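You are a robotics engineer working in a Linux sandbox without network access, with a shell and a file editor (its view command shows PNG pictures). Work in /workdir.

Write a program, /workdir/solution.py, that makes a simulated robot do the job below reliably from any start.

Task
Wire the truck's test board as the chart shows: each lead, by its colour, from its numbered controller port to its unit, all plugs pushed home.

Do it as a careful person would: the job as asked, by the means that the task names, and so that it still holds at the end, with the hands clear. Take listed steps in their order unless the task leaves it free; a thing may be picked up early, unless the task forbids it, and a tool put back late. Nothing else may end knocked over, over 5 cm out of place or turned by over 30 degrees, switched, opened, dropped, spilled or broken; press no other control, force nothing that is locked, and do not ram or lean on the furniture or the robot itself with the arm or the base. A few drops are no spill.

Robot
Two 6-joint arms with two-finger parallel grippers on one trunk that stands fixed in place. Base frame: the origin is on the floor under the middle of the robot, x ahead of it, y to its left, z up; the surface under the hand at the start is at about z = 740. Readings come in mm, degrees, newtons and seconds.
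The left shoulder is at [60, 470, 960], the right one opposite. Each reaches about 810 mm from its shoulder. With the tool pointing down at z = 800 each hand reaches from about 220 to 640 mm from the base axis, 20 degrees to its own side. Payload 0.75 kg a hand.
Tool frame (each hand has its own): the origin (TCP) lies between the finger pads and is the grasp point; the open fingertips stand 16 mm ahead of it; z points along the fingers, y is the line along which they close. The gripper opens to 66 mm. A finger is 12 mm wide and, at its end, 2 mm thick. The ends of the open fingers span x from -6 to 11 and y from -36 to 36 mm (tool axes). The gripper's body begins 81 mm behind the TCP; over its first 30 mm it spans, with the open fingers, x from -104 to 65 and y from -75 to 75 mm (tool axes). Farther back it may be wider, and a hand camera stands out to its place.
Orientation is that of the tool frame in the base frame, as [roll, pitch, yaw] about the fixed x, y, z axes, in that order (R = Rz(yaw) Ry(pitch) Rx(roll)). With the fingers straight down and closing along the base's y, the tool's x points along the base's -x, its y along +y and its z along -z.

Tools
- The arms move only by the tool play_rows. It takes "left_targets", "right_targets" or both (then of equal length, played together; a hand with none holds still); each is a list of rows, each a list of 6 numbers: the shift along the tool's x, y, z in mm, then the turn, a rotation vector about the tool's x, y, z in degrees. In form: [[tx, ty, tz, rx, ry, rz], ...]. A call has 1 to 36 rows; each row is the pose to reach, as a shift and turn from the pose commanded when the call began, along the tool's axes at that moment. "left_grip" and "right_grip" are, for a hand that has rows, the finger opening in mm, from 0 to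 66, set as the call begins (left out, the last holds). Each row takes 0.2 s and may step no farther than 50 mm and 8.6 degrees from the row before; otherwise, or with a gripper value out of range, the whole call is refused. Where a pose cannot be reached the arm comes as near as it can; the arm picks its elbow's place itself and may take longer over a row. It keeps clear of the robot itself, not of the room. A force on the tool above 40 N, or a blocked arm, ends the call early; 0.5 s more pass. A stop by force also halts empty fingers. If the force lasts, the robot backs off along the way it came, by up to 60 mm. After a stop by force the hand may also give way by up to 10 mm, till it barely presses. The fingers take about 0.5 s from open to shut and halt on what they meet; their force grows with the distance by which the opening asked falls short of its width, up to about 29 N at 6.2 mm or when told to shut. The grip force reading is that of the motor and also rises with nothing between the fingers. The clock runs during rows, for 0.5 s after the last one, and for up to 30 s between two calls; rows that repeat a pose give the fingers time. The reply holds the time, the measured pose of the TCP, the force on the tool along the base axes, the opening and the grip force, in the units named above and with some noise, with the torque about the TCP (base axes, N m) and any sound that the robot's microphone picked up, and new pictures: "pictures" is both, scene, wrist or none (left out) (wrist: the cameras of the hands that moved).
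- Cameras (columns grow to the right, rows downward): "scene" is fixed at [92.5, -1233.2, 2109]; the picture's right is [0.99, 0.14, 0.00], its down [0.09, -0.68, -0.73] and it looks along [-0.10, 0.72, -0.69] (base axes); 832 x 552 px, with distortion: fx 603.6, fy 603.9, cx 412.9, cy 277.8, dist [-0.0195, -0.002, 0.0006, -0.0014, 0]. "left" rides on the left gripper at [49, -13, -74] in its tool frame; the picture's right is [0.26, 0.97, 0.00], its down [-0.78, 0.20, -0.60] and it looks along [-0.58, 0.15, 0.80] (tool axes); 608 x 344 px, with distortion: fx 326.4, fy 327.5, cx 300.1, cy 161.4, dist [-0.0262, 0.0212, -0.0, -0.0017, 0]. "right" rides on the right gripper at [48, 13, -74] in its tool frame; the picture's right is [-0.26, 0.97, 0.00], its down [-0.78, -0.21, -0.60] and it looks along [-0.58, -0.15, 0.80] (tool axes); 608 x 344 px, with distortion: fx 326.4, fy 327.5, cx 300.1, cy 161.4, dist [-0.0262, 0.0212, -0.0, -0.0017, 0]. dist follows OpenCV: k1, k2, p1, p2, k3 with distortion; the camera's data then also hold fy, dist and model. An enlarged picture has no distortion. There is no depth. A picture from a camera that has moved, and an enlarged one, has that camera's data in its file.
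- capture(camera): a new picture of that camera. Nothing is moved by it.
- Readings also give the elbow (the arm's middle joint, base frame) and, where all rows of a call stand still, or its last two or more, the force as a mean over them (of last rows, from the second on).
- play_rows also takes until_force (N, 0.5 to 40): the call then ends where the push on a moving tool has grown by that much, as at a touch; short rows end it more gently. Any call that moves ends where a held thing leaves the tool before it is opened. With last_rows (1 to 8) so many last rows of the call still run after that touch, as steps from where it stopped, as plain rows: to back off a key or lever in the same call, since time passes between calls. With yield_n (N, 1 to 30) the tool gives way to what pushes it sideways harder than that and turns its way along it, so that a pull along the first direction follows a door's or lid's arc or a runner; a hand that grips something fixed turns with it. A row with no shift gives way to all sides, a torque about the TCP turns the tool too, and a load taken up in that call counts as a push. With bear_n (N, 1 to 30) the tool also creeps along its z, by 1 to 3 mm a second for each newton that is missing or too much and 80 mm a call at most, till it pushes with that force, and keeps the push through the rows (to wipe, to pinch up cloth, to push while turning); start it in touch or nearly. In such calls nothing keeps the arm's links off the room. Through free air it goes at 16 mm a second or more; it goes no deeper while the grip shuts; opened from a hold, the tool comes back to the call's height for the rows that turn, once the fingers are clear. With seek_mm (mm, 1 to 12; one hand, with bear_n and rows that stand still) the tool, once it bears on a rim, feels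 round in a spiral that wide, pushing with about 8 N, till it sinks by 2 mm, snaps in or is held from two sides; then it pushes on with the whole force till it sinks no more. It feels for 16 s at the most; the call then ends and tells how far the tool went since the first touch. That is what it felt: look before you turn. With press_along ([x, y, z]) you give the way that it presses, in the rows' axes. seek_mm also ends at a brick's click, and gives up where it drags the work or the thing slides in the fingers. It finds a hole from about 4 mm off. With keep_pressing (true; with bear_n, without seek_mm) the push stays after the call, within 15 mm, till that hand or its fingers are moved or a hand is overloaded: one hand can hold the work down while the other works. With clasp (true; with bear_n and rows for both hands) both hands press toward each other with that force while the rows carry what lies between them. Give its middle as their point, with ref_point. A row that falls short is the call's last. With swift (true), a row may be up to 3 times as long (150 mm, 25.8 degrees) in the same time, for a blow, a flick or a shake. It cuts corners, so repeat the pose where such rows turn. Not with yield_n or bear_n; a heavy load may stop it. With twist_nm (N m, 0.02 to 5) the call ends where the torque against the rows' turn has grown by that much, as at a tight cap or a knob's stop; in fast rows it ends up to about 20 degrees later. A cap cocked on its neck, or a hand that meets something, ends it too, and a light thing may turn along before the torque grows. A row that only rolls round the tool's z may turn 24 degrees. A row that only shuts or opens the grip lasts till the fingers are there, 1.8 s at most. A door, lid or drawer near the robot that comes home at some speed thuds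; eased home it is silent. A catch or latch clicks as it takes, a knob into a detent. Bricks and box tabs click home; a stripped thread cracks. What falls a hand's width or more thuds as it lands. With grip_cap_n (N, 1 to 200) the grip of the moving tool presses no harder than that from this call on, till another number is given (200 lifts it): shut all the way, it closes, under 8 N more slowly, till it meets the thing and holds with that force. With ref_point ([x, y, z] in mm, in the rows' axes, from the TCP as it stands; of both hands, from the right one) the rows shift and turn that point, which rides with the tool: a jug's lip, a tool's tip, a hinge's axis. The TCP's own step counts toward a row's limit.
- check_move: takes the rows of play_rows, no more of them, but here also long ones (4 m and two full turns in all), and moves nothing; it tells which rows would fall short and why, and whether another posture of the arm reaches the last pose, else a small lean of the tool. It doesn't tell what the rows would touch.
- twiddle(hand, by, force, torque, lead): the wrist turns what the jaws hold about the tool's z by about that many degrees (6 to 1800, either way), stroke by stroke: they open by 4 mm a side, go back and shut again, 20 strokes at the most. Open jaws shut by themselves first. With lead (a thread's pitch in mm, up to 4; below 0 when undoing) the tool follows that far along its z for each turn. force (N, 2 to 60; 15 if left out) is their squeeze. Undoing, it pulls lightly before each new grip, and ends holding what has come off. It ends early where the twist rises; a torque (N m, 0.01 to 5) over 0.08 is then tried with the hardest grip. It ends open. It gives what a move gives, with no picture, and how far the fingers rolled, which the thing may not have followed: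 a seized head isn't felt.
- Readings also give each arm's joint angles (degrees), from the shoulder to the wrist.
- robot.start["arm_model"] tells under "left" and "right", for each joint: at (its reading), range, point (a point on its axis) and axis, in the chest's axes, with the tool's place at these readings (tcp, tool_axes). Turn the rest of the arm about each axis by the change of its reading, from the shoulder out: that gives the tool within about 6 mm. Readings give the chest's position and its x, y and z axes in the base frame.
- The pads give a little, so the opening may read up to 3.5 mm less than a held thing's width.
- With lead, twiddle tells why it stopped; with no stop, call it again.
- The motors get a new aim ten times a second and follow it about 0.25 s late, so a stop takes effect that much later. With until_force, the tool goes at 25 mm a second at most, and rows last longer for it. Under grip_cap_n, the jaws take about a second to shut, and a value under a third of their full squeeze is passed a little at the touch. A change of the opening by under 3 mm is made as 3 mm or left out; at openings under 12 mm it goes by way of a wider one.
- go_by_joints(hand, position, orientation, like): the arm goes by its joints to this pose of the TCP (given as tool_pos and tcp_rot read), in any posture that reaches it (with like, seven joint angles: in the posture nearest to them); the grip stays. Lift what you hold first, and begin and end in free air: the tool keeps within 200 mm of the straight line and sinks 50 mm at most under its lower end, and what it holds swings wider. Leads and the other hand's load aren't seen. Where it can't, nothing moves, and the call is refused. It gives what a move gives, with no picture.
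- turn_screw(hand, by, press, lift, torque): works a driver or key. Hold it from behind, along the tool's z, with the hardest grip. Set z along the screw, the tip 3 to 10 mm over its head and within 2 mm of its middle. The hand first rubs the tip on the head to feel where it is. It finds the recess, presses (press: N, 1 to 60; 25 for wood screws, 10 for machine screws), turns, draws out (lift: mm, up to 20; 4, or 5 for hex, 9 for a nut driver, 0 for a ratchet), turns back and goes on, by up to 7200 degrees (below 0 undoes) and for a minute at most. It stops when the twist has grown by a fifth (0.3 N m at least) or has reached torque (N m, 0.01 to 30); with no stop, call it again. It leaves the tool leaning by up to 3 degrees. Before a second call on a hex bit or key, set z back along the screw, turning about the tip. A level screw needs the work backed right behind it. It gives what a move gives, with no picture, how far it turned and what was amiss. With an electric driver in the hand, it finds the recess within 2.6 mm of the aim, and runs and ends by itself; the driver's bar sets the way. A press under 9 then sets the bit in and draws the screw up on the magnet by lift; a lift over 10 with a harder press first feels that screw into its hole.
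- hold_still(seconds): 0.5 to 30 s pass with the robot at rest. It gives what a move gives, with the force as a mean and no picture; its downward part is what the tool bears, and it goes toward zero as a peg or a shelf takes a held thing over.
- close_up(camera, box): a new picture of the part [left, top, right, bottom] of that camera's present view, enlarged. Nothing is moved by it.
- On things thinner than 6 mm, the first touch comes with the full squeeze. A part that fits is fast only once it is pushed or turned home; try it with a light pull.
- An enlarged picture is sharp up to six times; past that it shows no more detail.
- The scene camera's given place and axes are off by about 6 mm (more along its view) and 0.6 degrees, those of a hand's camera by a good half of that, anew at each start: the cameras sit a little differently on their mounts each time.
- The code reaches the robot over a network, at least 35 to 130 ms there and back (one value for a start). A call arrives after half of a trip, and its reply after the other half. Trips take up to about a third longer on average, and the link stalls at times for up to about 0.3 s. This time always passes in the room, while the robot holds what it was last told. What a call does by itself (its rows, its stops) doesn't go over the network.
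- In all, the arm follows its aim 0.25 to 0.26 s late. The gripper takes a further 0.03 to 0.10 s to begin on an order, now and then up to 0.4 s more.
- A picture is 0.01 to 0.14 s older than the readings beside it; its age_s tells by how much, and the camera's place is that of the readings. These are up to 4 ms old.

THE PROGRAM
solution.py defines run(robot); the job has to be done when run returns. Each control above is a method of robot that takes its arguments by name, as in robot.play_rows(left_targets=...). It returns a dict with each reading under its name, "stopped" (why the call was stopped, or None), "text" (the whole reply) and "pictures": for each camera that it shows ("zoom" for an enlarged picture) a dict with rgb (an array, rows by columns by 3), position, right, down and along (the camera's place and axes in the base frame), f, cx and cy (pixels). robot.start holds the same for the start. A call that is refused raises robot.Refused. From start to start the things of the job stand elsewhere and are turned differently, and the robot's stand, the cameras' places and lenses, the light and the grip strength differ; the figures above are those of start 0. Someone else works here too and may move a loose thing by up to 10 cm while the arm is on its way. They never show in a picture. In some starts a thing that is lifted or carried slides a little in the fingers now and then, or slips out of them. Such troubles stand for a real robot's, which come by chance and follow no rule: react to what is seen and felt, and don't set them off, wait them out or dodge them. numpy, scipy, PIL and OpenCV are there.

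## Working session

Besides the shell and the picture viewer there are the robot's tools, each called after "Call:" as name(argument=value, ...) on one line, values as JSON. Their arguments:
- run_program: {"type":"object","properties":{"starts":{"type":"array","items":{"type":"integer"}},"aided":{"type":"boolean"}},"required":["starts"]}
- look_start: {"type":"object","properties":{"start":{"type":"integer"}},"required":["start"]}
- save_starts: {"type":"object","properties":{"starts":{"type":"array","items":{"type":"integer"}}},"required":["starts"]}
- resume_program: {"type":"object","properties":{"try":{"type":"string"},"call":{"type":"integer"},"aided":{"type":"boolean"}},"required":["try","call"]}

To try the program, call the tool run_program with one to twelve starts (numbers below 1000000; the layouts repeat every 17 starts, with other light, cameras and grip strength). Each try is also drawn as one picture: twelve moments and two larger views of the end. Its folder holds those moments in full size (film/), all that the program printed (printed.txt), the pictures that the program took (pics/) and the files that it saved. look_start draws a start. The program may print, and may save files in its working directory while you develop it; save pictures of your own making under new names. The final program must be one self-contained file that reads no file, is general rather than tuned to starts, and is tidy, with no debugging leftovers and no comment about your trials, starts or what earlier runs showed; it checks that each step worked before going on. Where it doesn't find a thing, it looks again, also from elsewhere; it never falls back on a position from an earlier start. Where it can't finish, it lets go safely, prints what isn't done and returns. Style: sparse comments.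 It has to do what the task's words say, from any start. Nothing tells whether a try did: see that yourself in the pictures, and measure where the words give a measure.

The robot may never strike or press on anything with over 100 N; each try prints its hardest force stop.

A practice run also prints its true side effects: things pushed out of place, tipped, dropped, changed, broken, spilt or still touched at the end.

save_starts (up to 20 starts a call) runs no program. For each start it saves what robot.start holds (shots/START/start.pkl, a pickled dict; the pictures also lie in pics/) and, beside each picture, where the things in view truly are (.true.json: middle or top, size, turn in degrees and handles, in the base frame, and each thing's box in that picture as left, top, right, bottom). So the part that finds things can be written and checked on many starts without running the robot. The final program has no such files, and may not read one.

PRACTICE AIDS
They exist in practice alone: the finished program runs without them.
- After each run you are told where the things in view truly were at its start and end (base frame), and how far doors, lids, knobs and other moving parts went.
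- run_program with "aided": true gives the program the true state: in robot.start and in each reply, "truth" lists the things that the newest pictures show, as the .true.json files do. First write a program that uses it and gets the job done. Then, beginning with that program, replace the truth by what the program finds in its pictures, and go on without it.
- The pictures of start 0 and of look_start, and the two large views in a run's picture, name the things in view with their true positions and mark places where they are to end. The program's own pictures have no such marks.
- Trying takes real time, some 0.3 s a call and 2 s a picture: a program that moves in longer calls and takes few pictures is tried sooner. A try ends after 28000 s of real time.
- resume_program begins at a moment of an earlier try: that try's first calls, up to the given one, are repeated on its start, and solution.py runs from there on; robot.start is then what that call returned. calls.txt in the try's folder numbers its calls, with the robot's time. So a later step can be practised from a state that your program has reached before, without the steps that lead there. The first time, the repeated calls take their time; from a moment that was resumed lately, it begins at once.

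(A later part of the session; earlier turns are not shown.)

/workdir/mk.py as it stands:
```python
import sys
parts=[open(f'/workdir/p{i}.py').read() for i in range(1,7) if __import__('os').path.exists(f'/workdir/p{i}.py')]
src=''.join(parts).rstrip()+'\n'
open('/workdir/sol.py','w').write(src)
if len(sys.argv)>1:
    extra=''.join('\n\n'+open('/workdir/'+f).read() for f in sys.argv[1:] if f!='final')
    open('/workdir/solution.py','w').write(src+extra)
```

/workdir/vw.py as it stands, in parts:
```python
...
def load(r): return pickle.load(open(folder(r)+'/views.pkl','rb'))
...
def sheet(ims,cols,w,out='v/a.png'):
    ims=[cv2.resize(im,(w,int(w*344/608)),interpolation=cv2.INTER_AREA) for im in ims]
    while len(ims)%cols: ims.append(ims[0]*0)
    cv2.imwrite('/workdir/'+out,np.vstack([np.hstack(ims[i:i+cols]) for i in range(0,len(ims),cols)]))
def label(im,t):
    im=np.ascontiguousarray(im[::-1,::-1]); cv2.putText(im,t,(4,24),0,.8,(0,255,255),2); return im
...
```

View /workdir/v/a.png

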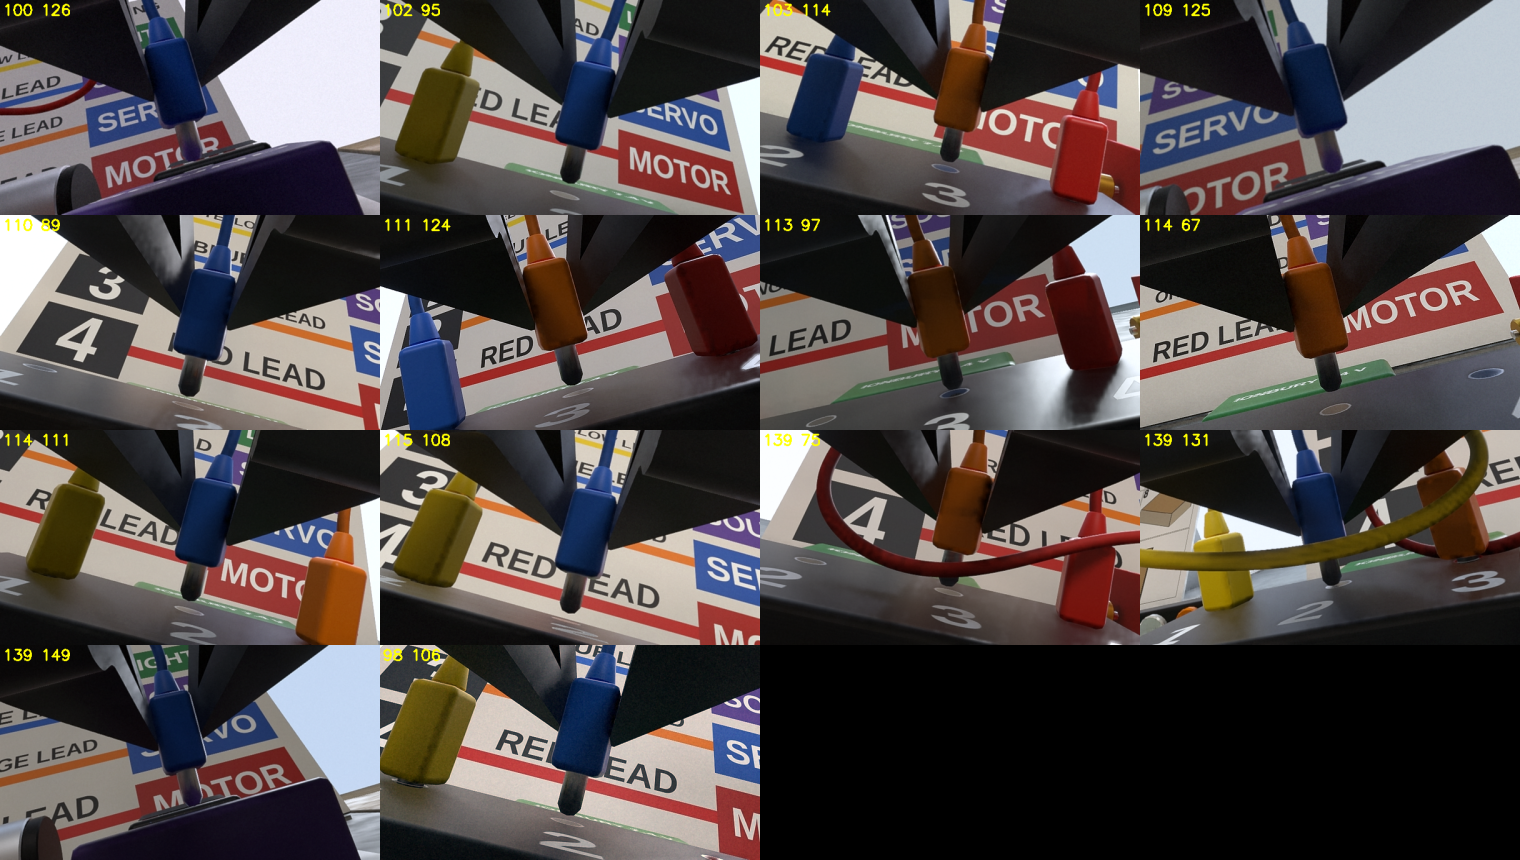

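```bash
cd /workdir && grep -E "inspect|seat_gap|press_again|regrasp" runs/048_start139/log.txt | cut -c1-120; grep -E "inspect|seat_gap|press_again|regrasp" runs/048_start98/log.txt | tail -22| cut -c1-120
```

```text
[140 v48] seat_gap -0.3 0.89/249 0.90/95 0.90/95 0.92/98 0.44/47 
[187 v58] seat_gap 0.0 0.83/188 0.68/76 0.71/79 0.73/80 0.55/61 
[255 v76] seat_gap 0.7 0.82/220 0.89/93 0.91/96 0.90/94 0.88/93 
[301 v86] seat_gap 0.2 0.73/66 0.70/78 0.71/79 0.69/75 0.47/52 
[372 v106] seat_gap -0.5 0.71/177 0.92/98 0.93/102 0.93/101 0.47/49 
[447 v120] seat_gap -0.1 0.86/143 0.74/80 0.77/82 0.74/81 0.49/51 
[509 v132] seat_gap 0.0 0.69/183 0.93/101 0.92/101 0.92/99 0.63/67 
[603 v150] seat_gap -0.2 0.81/134 0.83/90 0.84/89 0.85/90 0.44/47 
[608 v151] seat_gap -0.3 0.86/238 0.85/92 0.86/93 0.83/88 0.34/34 
[608 v151] inspect purple -0.3029184575174213
[610 v152] seat_gap 0.2 0.71/186 0.69/75 0.66/71 0.48/53 0.41/41 
[610 v152] inspect red 0.2351648433500486
[612 v153] seat_gap -0.3 0.79/185 0.77/68 0.76/63 0.75/59 0.35/33 
[612 v153] inspect 4 -0.32782235740683063
[614 v154] seat_gap 1.5 0.74/170 0.90/77 0.90/77 0.89/72 0.50/47 
[616 v155] seat_gap 1.4 0.80/156 0.93/54 0.93/55 0.93/54 0.48/31 
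[616 v155] inspect 3 1.4886500270658303
[625 v156] regrasp [ 5.09  0.   13.58] slant 28.0 left 11.0 0.78/76 0.84/81 0.88/83
[633 v156] press_again 3 1.4886500270658303 ()
[637 v157] seat_gap 0.4 0.70/159 0.90/66 0.86/62 0.88/65 0.45/33 
[637 v157] inspect 3 0.40246429044532306
[641 v158] seat_gap 0.3 0.71/202 0.93/86 0.93/86 0.95/88 0.42/44 
[641 v158] inspect 2 0.2672110165523236
[643 v159] seat_gap 0.3 0.76/202 0.87/91 0.88/94 0.87/92 0.38/41 
[643 v159] inspect 1 0.2647493987880125
[645 v160] seat_gap 0.2 0.75/194 0.96/99 0.95/100 0.96/100 0.37/38 
[645 v160] inspect green 0.20924183065005764
[647 v161] seat_gap 0.6 0.86/190 0.84/91 0.85/88 0.89/92 0.42/44 
[647 v161] inspect blue 0.6212194829677173
[528 v137] seat_gap 0.2 0.83/77 0.83/88 0.83/90 0.78/84 0.33/35 
[535 v138] seat_gap 0.1 0.89/258 0.89/96 0.90/98 0.80/82 0.36/37 
[535 v138] inspect purple 0.12067757143688596
[537 v139] seat_gap -0.0 0.78/225 0.83/86 0.82/85 0.41/43 0.40/43 
[537 v139] inspect red -0.010693495055079438
[539 v140] seat_gap -0.1 0.83/202 0.95/102 0.95/103 0.93/96 0.34/34 
[539 v140] inspect 4 -0.09215875948052599
[541 v141] seat_gap 0.0 0.83/195 0.95/104 0.95/103 0.97/101 0.38/39 
[541 v141] inspect 3 0.032382888130996434
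[545 v142] seat_gap 0.4 0.78/219 0.95/99 0.95/98 0.95/100 0.41/43 
[545 v142] inspect 2 0.3919575956913377
[547 v143] seat_gap 1.2 0.79/217 0.96/101 0.97/100 0.96/98 0.40/42 
[549 v144] seat_gap 1.1 0.81/154 0.93/96 0.93/96 0.93/97 0.64/68 
[549 v144] inspect 1 1.1606555246751213
[556 v145] regrasp [ 5.25  0.   12.93] slant 28.0 left 10.7 0.98/103 0.87/90 0.98/100
[564 v145] press_again 1 1.1606555246751213 ()
[566 v146] seat_gap -0.0 0.80/218 0.97/100 0.97/99 0.96/100 0.38/38 
[566 v146] inspect 1 -0.042227764533208756
[568 v147] seat_gap -0.1 0.81/209 0.96/105 0.96/105 0.94/103 0.39/42 
[568 v147] inspect green -0.10333811870316367
[570 v148] seat_gap 0.0 0.87/198 0.92/98 0.93/99 0.87/90 0.40/42 
[570 v148] inspect blue 0.02293867195214716
```

```bash
cd /workdir && python - <<'EOF'
from vw import *
ims=[]
for r,ks in (('048_start139',(76,154,155,157)),('048_start98',(143,146))):
    V=load(r)
    for k in ks: ims.append(label(cv2.imdecode(V[k]['rgb'],1)[...,::-1],r[9:]+' '+str(k)))
sheet(ims,2,608)
EOF
grep -E "plan|seat_gap|push|enters|heard" runs/048_start98/log.txt | cut -c1-100 | head -42
```

```text
[73 v34] plan 2.7 l yellow(288,-113,744 -85 s0.91) (28,) ->1; 309
[106 v41] enters True [-0.7 -0.7 -2.9]
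  call 108 heard: snap
[110 v41] push True 21
[115 v42] seat_gap 0.5 0.90/205 0.94/99 0.95/101 0.94/102 0.92/98 
[123 v44] plan -24.1 l yellow(305,246,744 165 s0.92) (22,) ->green; 297
[153 v51] enters True [-0.4 -0.7 -3.5]
  call 155 heard: snap
[157 v51] push True 21
[162 v52] seat_gap -0.5 0.71/126 0.89/98 0.90/99 0.92/98 0.79/85 
[180 v61] plan 4.8 l red(378,334,744 87 s0.85) (28,) ->4; 277
[211 v68] enters True [-0.5 -0.6 -4.3]
  call 213 heard: snap
[215 v68] push True 21
[220 v69] seat_gap -0.6 0.75/202 0.90/100 0.90/101 0.88/99 0.54/61 
[225 v70] plan -20.8 r red(357,-40,744 169 s0.84) (22,) ->red; 80
[259 v79] enters True [-0.7  0.3 -4.1]
  call 261 heard: snap
[263 v79] push True 21
[268 v80] seat_gap -0.4 0.90/208 0.77/86 0.78/85 0.77/85 0.45/50 
[289 v90] plan 11.7 r blue(360,-149,744 -77 s0.94) (28,) ->purple; 256
[322 v97] enters True [ 0.6  0.4 -2.7]
  call 324 heard: snap
[326 v97] push True 21
[331 v98] seat_gap -0.4 0.83/131 0.88/97 0.88/99 0.89/98 0.48/53 
[336 v99] plan -22.2 l blue(355,78,744 123 s0.88) (22,) ->2; 56
[375 v106] enters True [-0.4 -1.  -3.5]
  call 377 heard: snap
[379 v106] push True 21
[384 v107] seat_gap -0.2 0.64/180 0.88/98 0.86/96 0.87/96 0.78/86 
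[392 v109] plan 32.6 r orange(261,-39,744 -85 s0.85) (-14, 0, 0, (0, 0, 0)) ->(array([296., -74.]), 
[420 v115] plan 8.2 l orange(299,-76,744 -78 s0.89) (28,) ->3; 328
[449 v122] enters True [-1.  -0.5 -4.1]
  call 451 heard: snap
[453 v122] push True 21
[458 v123] seat_gap -0.1 0.79/219 0.94/99 0.94/101 0.94/102 0.90/94 
[466 v125] plan -24.7 l orange(297,209,744 147 s0.88) (28,) ->blue; 4
[495 v132] enters False [-0.4 -0.5 -1.2]
[505 v134] enters False [-1.1 -0.1 -0.9]
[515 v136] enters True [-0.8 -0.7 -4.4]
  call 521 heard: snap
[523 v136] push True 28
```

View /workdir/v/a.png

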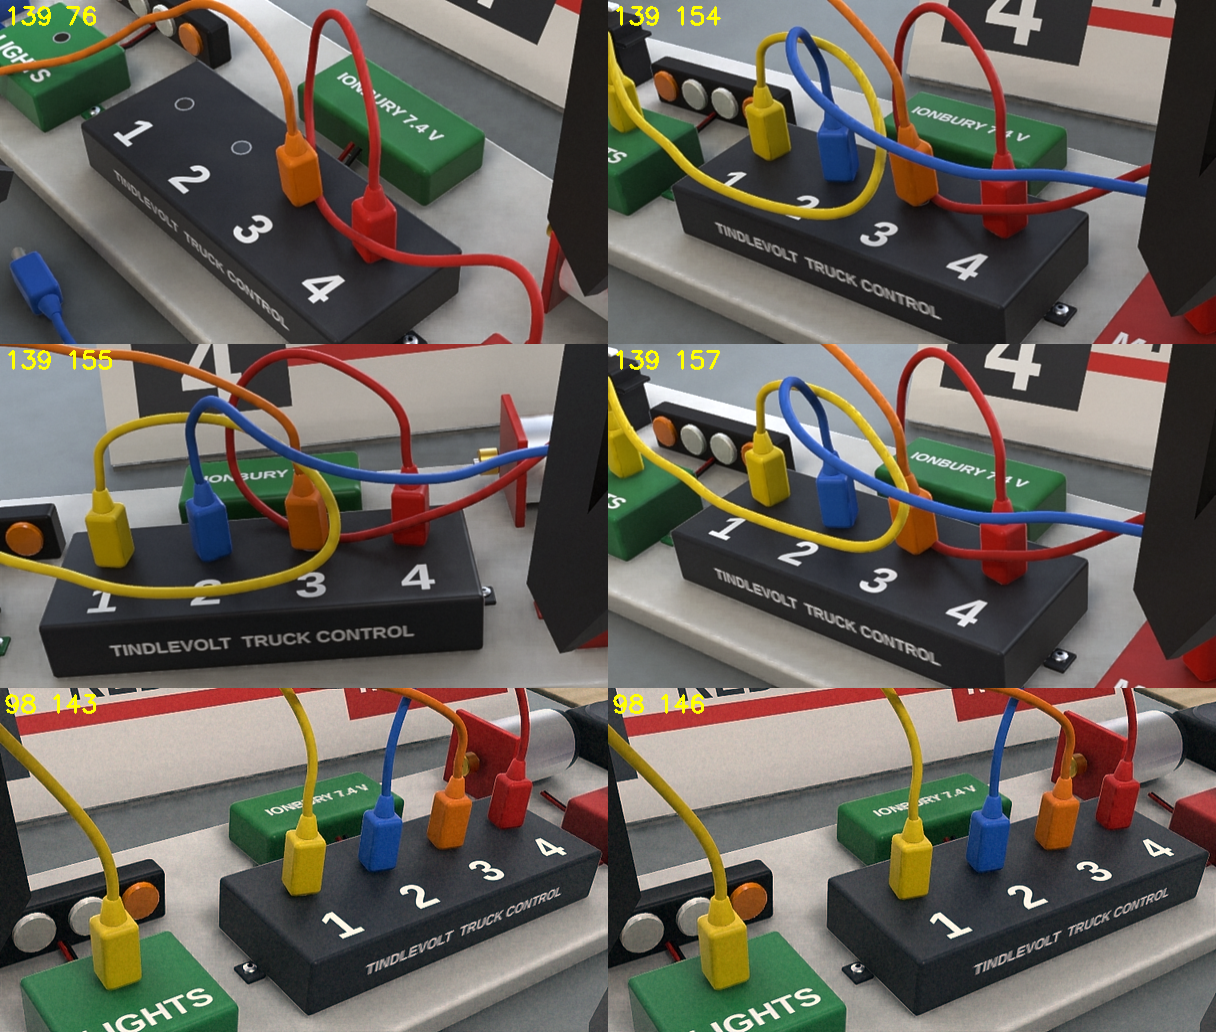

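```bash
cd /workdir && grep -h read_chart runs/048_start139/log.txt runs/048_start110/log.txt | cut -c1-60; sed -n '/^def read_chart/,/^def /p' p4.py; python - <<'EOF'
from vw import *
ims=[]
for r,ks in (('048_start139',(24,25,26,27,28,29)),('048_start110',(24,25,26))):
    V=load(r)
    for k in ks: ims.append(label(cv2.imdecode(V[k]['rgb'],1)[...,::-1],r[9:]+' '+str(k)+V[k]['arm'][0]))
sheet(ims,3,500)
EOF
```

```text
[54 v24] read_chart None
[58 v25] read_chart None
[62 v26] read_chart None
[66 v27] read_chart None
[70 v28] read_chart None
[74 v29] read_chart {'yellow': (1, 'green'), 'blue': (2, 'pu
[78 v30] read_chart {'yellow': (1, 'green'), 'blue': (2, 'pu
[54 v24] read_chart None
[58 v25] read_chart {'yellow': (1, 'green'), 'blue': (2, 'pu
[62 v26] read_chart None
[66 v27] read_chart {'yellow': (1, 'green'), 'blue': (2, 'pu
def read_chart(view, board):
    """{lead colour: (port, unit colour)} from the chart's rows, or None where it isn't plain."""
    across, up = np.meshgrid(np.arange(350., -350, -1), np.arange(380., -80, -1))
    pixels = view.pixel(place(board, np.dstack([170 + .4 * up, across, up])))
    seen = view.inside(pixels) & (view.sample(view.paint(view.blockers), pixels) == 0)
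    masks = {colour: (view.sample(view.masks[colour], pixels) > .5) & seen for colour in HUES}
    solid = {colour: opened(~opened(~masks[colour], 27), 19) for colour in UNITS}
    choices = [[(colour, centre, stats) for centre, stats in view.blobs(solid[colour], 700)[:3]]
               for colour in UNITS]
    for tiles in itertools.product(*choices):
        tiles = sorted(tiles, key=lambda tile: tile[1][1])
        steps = np.diff([centre for _, centre, _ in tiles], axis=0)
        if np.abs(steps - steps.mean(0)).max() > 18 or not 25 < steps[:, 1].mean() < 80:
            continue
        wiring = {}
        for port, (unit, (_, row), stats) in enumerate(tiles, 1):
            half, left = steps[:, 1].mean() * .42, stats[0]
            band = np.s_[int(row - half):int(row + half), max(0, left - 45):max(0, left - 5)]
            lengths = {colour: masks[colour][band].any(0).sum() for colour in LEAD_COLOURS}
            lead = max(lengths, key=lengths.get)
            if lengths[lead] > 25 and sum(lengths.values()) < 1.4 * lengths[lead]:
                wiring[lead] = (port, unit)
        if len(wiring) == len(LEAD_COLOURS):
            return wiring
    return None
```

View /workdir/v/a.png

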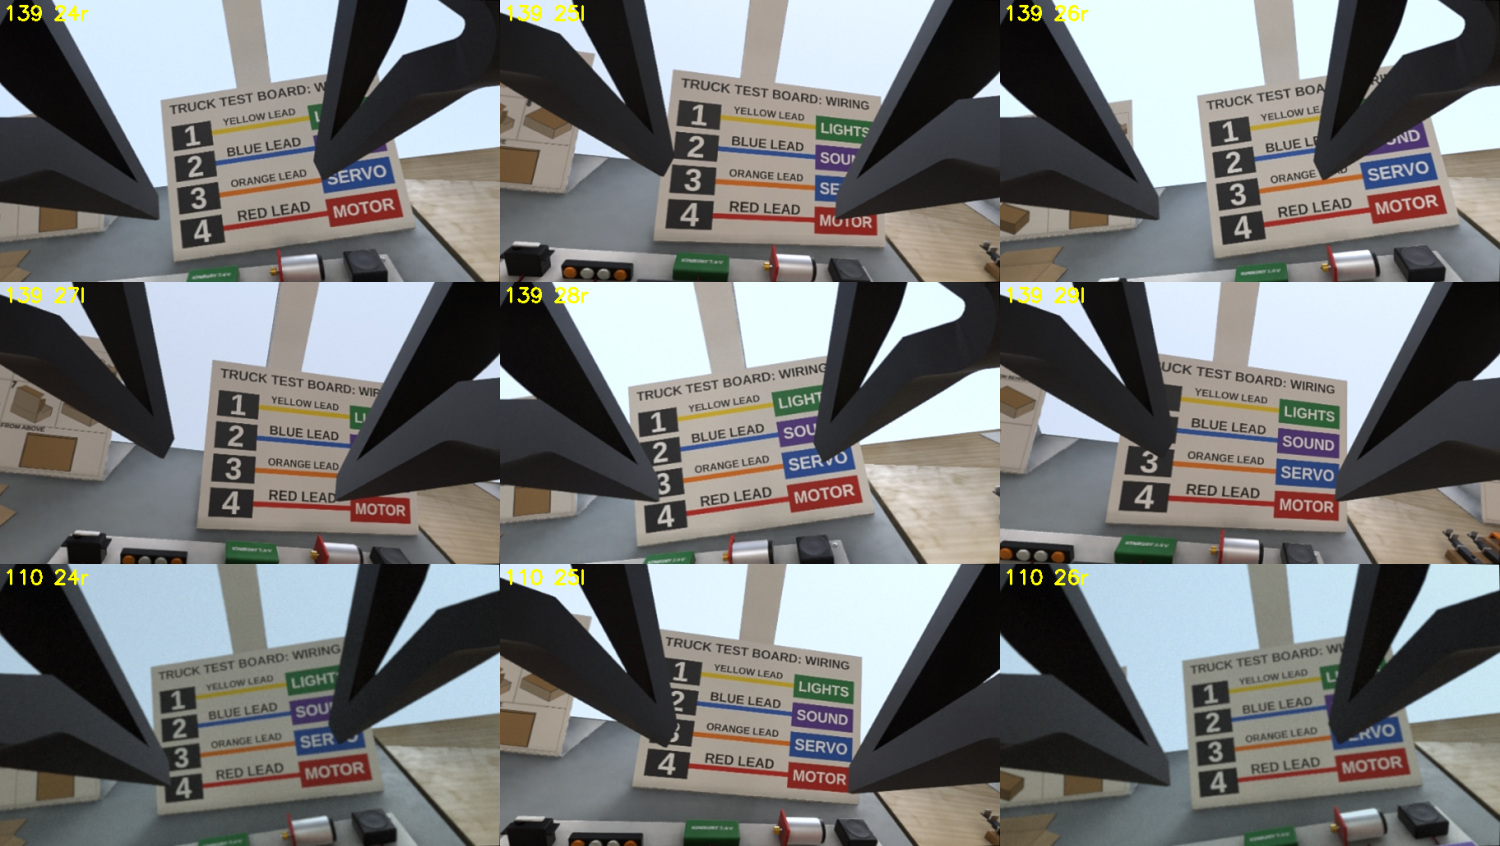

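```bash
cd /workdir && python mk.py final && wc -l solution.py && awk 'length>100' solution.py; grep -nE "print|open\(|pickle|log\(|truth|import |#" solution.py; python -m pyflakes solution.py 2>&1 | head; cat p4.py; sed -n 335,400p p6.py
```

```text
1761 solution.py
6:import copy
7:import itertools
8:from collections import namedtuple
10:import cv2
11:import numpy as np
12:from numpy.linalg import inv, norm
14:# ---------------------------------------------------------------- geometry
88:# ---------------------------------------------------------------- shapes of the things
119:# Board frame: x away from the robot, y to its left, z up from the table.
134:# Plug frame: origin in the middle of the body, x along the pin, which is 10 mm long.
157:# A finger's cross-sections in the tool frame: z, x from and to, y from and to beyond the gap.
168:# ---------------------------------------------------------------- pictures
188:        thin = (ridge > .2) & (strength > .38) & (light > .55)  # blur pales what is thin
196:        self.veil = np.zeros(hue.shape, bool)  # pixels of things that may hide what is looked for
354:# ---------------------------------------------------------------- the arms
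359:STIFFNESS = np.array([2, 3.7, 5, 2, 2.5, .4])  # N m per degree
493:        if self.gains is None:  # the first look is at the bench, which is mostly grey
612:# ---------------------------------------------------------------- finding things in a picture
622:    view.tone = 3 * np.log(change[..., None] + 1)
818:# ---------------------------------------------------------------- the bench: what stands where
822:# For the left hand: y of the target on the board, the hand's azimuth and tilt, and the distance.
851:        self.seated = {}  # socket: Plug, its pose in the board frame
1078:# ---------------------------------------------------------------- choosing the next move
1081:SLANTS = {28: 0, 22: .6, 34: .6, 17: 2.5}  # slant of the fingers to the plug: its cost
1083:# Where a plug that lies close to the board may be taken, in its frame: body, pin, boot.
1086:SLACK_REACH = 270  # how far from its socket the free plug of a lead comes to lie
1087:TABLE_FRONT = 255  # nothing is laid down nearer to the robot's stand
1088:LOOSE_SPAN = 345  # how far apart the plugs of a loose lead lie
1089:# How a lead may be laid down: the slack left in it, and the turn of its plug from its line.
1092:PUSH_LEAD = np.array([0, 4, 0, 0, 0, 0])  # how far a push is commanded beyond the joints' places
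1287:# ---------------------------------------------------------------- taking and carrying a plug
1417:# ---------------------------------------------------------------- plugging in
1419:HOME = .9  # the most that a plug which is home seems to stand proud
1759:        print('Not done:', failure)
python3.13: No module named pyflakes
# ---------------------------------------------------------------- finding things in a picture

Plug = namedtuple('Plug', 'colour pose score')


def fit_fingers(pairs, mount):
    """The camera's shift and turn on its mount, from pairs of views that differ in the grip."""
    change = np.mean([norm(wide.tone - narrow.tone, axis=2) for wide, narrow in pairs], axis=0)
    view = copy.copy(pairs[0][0])
    view.pose, view.blockers, view.silhouette = np.eye(4), [], True
    view.tone = 3 * np.log(change[..., None] + 1)
    view.masks = {'moved': opened(change > 1.5 * np.percentile(change, 20) + .4, 5)}
    gaps = np.mean([(wide.gap, narrow.gap) for wide, narrow in pairs], axis=0)
    tips = [Solid(finger(side, gap, FINGER[:2, 0]), 'moved') for side in (1, -1) for gap in gaps]
    fits = [view.fit(tips, lambda x: inv(mount @ nudge(x + (0, 0, z, 0, 0, 0))),
                     (3, 3, 6, .4, .4, .4), 1.5, (12, 7, 4, 3), search=24)
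            for z in (-10, -3, 3, 10)]
    best = max(fits, key=lambda fit: fit.count)
    return best._replace(x=difference(mount, inv(best.pose)))


def fit_board(view, guess, spread, free, search=21):
    return view.fit(BOARD, view.about_camera(guess), np.array([3, 3, 4, .6, .6, .6]) * spread, 3,
                    (12, 7, 5, 3, 3), search=search, rings=[SOCKETS[socket] for socket in free])


def board_guesses(view, level):
    """Poses of the board that would explain two or more coloured patches as its units."""
    patches = []
    for colour in UNITS:
        patches.append([None])
        for centre, stats in view.blobs(opened(view.masks[colour], view.f / 50), 150)[:5]:
            spot = view.on_level(centre, level + 26)
            if spot is not None and 700 < stats[4] * (view.depth(spot) / view.f) ** 2 < 6000:
                patches[-1].append((centre, spot))
    guesses = []
    for choice in itertools.product(*patches):
        pairs = [((-36, y, 26), *patch) for y, patch in zip(UNITS.values(), choice) if patch]
        if len(pairs) < 2:
            continue
        model, pixels, spots = map(np.array, zip(*pairs))
        yaw = wrap(heading(spots[0] - spots[-1]) - 90)
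        if abs(yaw) > 45 or abs(norm(spots[0] - spots[-1]) / norm(model[0] - model[-1]) - 1) > .3:
            continue
        rough = flat(*(spots.mean(0) - turn((0, 0, yaw)) @ model.mean(0)), yaw)

        def where(x):
            return view.about_camera(rough @ flat(x[0], x[1], 0, x[2]))(x[3:])

        def misses(x):
            return (view.pixel(place(where(x), model)) - pixels).ravel() / 3

        x, _ = estimate(misses, (200, 200, 30, 8, 8, 8, 3, 3, 3), outlier=100)
        cost = np.sum(misses(x) ** 2) + np.sum((x[6:] / 3) ** 2) - 10 * len(pairs)
        guesses.append((cost, where(x)))
    return [pose for _, pose in sorted(guesses, key=lambda guess: guess[0])[:4]]


def find_board(view, level, guess=None, free=SOCKETS):
    def good(fit):
        return fit.support > .5 and fit.count > 50

    if guess is not None:
        fit = fit_board(view, guess, 2, free)
        if good(fit):
            return fit
    fits = [fit_board(view, pose, 4, free) for pose in board_guesses(view, level)]
    return max(filter(good, fits), key=lambda fit: fit.count, default=None)


def lead_mask(view, colour, hidden):
    """Pixels of a lead's colour outside some shapes. Dark wood has the hue of orange."""
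    mask = view.masks[colour] & (view.paint(hidden + view.blockers) == 0)
    return mask & view.bright if colour == 'orange' else mask


def plug_score(view, colour, pose):
    """How well a plug and the start of its cable at this pose match the colour in a picture."""
    middle, half = view.pixel(pose[:3, 3]), 45 * view.f / view.depth(pose[:3, 3])
    low, high = np.maximum([middle - half, middle + half], 0).astype(int)
    mask = view.masks[colour][low[1]:high[1], low[0]:high[0]]
    if mask.size == 0:
        return 0

    def share(*shapes, without=0):
        canvas = np.zeros(mask.shape, np.uint8)
        for points in shapes:
            corners = (view.pixel(place(pose, points)) - low) * 8
            cv2.fillConvexPoly(canvas, cv2.convexHull(corners.astype(np.int32)), 1, shift=3)
        canvas &= np.uint8(1) - without
        return canvas, (mask & (canvas > 0)).sum() / max(canvas.sum(), 1)

    body, filled = share(BODY, BOOT)
    _, spilt = share(block((-22, -12, -6), (24, 12, 6)), without=body)
    _, cable = share(block((-32, -7, -4), (-21, 7, 2)), without=body)
    return filled - 2 * spilt + min(cable, .15) - .15


def resting_spot(view, pixel, board):
    """Where a plug that shows at a pixel would lie, on the table or on the board, or None."""
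    top, foot = (view.on_level(pixel, board[2, 3] + height) for height in (44, 6))
    if foot is None:
        return None
    ray = place(inv(board), np.linspace(top, foot, 39))
    spot = ray[np.r_[box_distance(ray[:-1], SUPPORTS) < 5.5, True].argmax()]
    return place(board, spot) if spot[0] < 130 else None


def cramped(spot, board):
    """Whether a plug at this spot may lie on the board or lean on it."""
    return box_distance(place(inv(board), [spot]), SUPPORTS)[0] < 22


def fit_plug(view, colour, rough, spread, step, reaches, search=0):
    """A plug's pose. The spread is its doubt along the base's axes and about its own."""
    def where(x):
        return shifted(rough @ frame(rotation=turn(x[3:])), x[:3])

    return view.fit(plug_shape(colour), where, spread, step, reaches, search)


def find_plugs(view, colour, board, hidden):
    """The loose plugs of a colour, leaving out the pixels of some shapes."""
    mask = lead_mask(view, colour, hidden)
    width = cv2.distanceTransform(mask.astype(np.uint8), cv2.DIST_L2, 5)
    rows, columns = np.nonzero((width == cv2.dilate(width, np.ones((11, 11)))) & (width > 2.5))
    plugs, taken = [], []
    for row, column in sorted(zip(rows, columns), key=lambda at: -width[at])[:60]:
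        spot = resting_spot(view, np.array([column, row]), board)
        if spot is None or any(norm(spot - other) < 12 for other in taken):
            continue
        scale = view.f / view.depth(spot)
        if not 4.2 < width[row, column] / scale < 11.5:
            continue
        taken.append(spot)
        perched, leaning = spot[2] > board[2, 3] + 7, cramped(spot, board)
        rough = max((flat(*spot, yaw) @ nudge((0, 0, 0, 0, pitch, 0)) @ frame((along, 0, 0))
                     for yaw in range(0, 360, 15) for along in (-3, 2, 7)
                     for pitch in ((0, 25, 50, -25) if leaning else (0,))),
                    key=lambda pose: plug_score(view, colour, pose))
        spread = (6, 6, 2 + 3 * perched, 15, 12, 12) if leaning else (5, 5, 1, .1, .1, 12)
        reaches = (max(3, 4 * scale), max(3, 2 * scale), 2)
        pose = fit_plug(view, colour, rough, spread, 1.5, reaches).pose
        score = plug_score(view, colour, pose)
        if score > .5 and view.inside(view.pixel(place(pose, BODY)), 2).all():
            plugs.append(Plug(colour, pose, score - .15 * perched))
    return plugs


def cable_mask(view, colour, hidden, depth):
    """Pixels of a lead's colour, without the patches that are too wide for a lead at some depth."""
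    return lead_mask(view, colour, hidden) & ~opened(view.masks[colour], 18 * view.f / depth)


def cable_points(view, colour, level, hidden):
    """Places on a level surface that show a lead's colour."""
    mask = cable_mask(view, colour, hidden, view.eye[2] - level)
    pixels = np.argwhere(mask[::2, ::2])[:, ::-1] * 2
    spots = [view.on_level(pixel, level + 2) for pixel in pixels]
    return np.reshape([spot for spot in spots if spot is not None], (-1, 3))


def find_crossings(view, hidden):
    """Pairs of colours (upper, lower) where one lead cuts the picture of another in two."""
    free = view.paint(hidden + view.blockers) == 0
    pieces = {}
    for colour in LEAD_COLOURS:
        mask = opened(view.masks[colour] & free, 3)
        _, labels, stats, _ = cv2.connectedComponentsWithStats(mask.astype(np.uint8))
        pieces[colour] = labels * (stats[:, 4] > 150)[labels]
    crossings = []
    for upper, lower in itertools.permutations(LEAD_COLOURS, 2):
        for label in np.unique(pieces[upper])[1:]:
            near = cv2.dilate((pieces[upper] == label).astype(np.uint8), np.ones((11, 11))) > 0
            if np.count_nonzero(np.unique(pieces[lower][near])) > 1:
                crossings.append((upper, lower))
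    return crossings


def read_chart(view, board):
    """{lead colour: (port, unit colour)} from the chart's rows, or None where it isn't plain."""
    across, up = np.meshgrid(np.arange(350., -350, -1), np.arange(380., -80, -1))
    pixels = view.pixel(place(board, np.dstack([170 + .4 * up, across, up])))
    seen = view.inside(pixels) & (view.sample(view.paint(view.blockers), pixels) == 0)
    masks = {colour: (view.sample(view.masks[colour], pixels) > .5) & seen for colour in HUES}
    solid = {colour: opened(~opened(~masks[colour], 27), 19) for colour in UNITS}
    choices = [[(colour, centre, stats) for centre, stats in view.blobs(solid[colour], 700)[:3]]
               for colour in UNITS]
    for tiles in itertools.product(*choices):
        tiles = sorted(tiles, key=lambda tile: tile[1][1])
        steps = np.diff([centre for _, centre, _ in tiles], axis=0)
        if np.abs(steps - steps.mean(0)).max() > 18 or not 25 < steps[:, 1].mean() < 80:
            continue
        wiring = {}
        for port, (unit, (_, row), stats) in enumerate(tiles, 1):
            half, left = steps[:, 1].mean() * .42, stats[0]
            band = np.s_[int(row - half):int(row + half), max(0, left - 45):max(0, left - 5)]
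            lengths = {colour: masks[colour][band].any(0).sum() for colour in LEAD_COLOURS}
            lead = max(lengths, key=lengths.get)
            if lengths[lead] > 25 and sum(lengths.values()) < 1.4 * lengths[lead]:
                wiring[lead] = (port, unit)
        if len(wiring) == len(LEAD_COLOURS):
            return wiring
    return None


                break
        arm.grip(OPEN)
        self.rise(arm)


# ---------------------------------------------------------------- plugging in

HOME = .9  # the most that a plug which is home seems to stand proud
MOST_MOVES = 30


class Job(Handler):

    def watch(self, holder, socket, azimuth):
        """Brings the other hand's camera to a clear side view of a socket."""
        arm, target = self.other(holder), self.on_board(*SOCKETS[socket] + 10 * UP)
        spheres = holder.spheres(holder.q, 12)
        spheres = spheres[norm(spheres[:, :3] - target, axis=1) > 45]

        def blocked(q):
            ray = np.linspace(target, (arm.forward(q) @ arm.mount)[:3, 3], 30)[2:]
            past = (norm(ray[:, None] - spheres[:, :3], axis=2) - spheres[:, 3]).min()
            past = min(past, self.board_room(np.c_[ray, np.zeros(len(ray))]))
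            return max(0, 16 - past) / 2

        return self.face(arm, target, azimuth, 10, 340, blocked)

    def side_view(self, arm, socket, colour, plug_pose):
        """An enlarged picture of a plug at a socket, its camera's pose set by the board in it."""
        target, other = self.on_board(*SOCKETS[socket] + 12 * UP), self.other(arm)
        view = arm.view(target, min(5, norm(target - (arm.pose @ arm.mount)[:3, 3]) / 115))
        own, fingers = view.blockers, other.fingers()
        view.blockers = own + fingers + [place(other.pose, PALM), place(plug_pose, BODY)]
        fit = fit_board(view, self.board, .6, self.free_sockets(), search=36)
        if fit.support < (.28 if fit.count > 50 else .35):
            return None
        view.blockers = own
        view.displace(self.board @ inv(fit.pose))
        view.blockers.append(min(fingers, key=lambda points: norm(points.mean(0) - view.eye)))
        view.veil = self.other_leads(view, colour)
        return view

    def sight_plug(self, holder, colour, grip, socket, spread):
        """The held plug's pose in the tool frame by the other hand's picture, or None.

        The spread tells how far off it may be, along the base's axes.
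        """
        tool = holder.pose
        view = self.side_view(self.other(holder), socket, colour, tool @ grip)
        if view is None:
            return None
        fit = fit_plug(view, colour, tool @ grip, (*spread, 1, 4, .1), 1, (7, 5, 3, 3), search=30)
        return inv(tool) @ fit.pose if fit.support > .45 and fit.count > 20 else None

    def seat_gap(self, arm, plug, socket):
        """How far a plug stands above home, from an arm's camera; None if it isn't seen there."""
        home = self.board @ plug.pose
        view = self.side_view(arm, socket, plug.colour, home)
        if view is None:
            return None
        fits = [fit_plug(view, plug.colour, shifted(home, gap * UP), (.4, .4, 3, 15, 2, 2), 1,
                         (8, 5, 3, 3)) for gap in (0, 3, 6, 9)]
        best = max(fits, key=lambda fit: fit.count)
        return best.pose[2, 3] - home[2, 3] if best.support > .5 else None

    @staticmethod
```

```bash
cd /workdir && mkdir -p old/v49 && cp p?.py solution.py old/v49/ && md5sum solution.py
```

```text
fb7e07915c1d1edb05c555f8049fbf1d  solution.py
```

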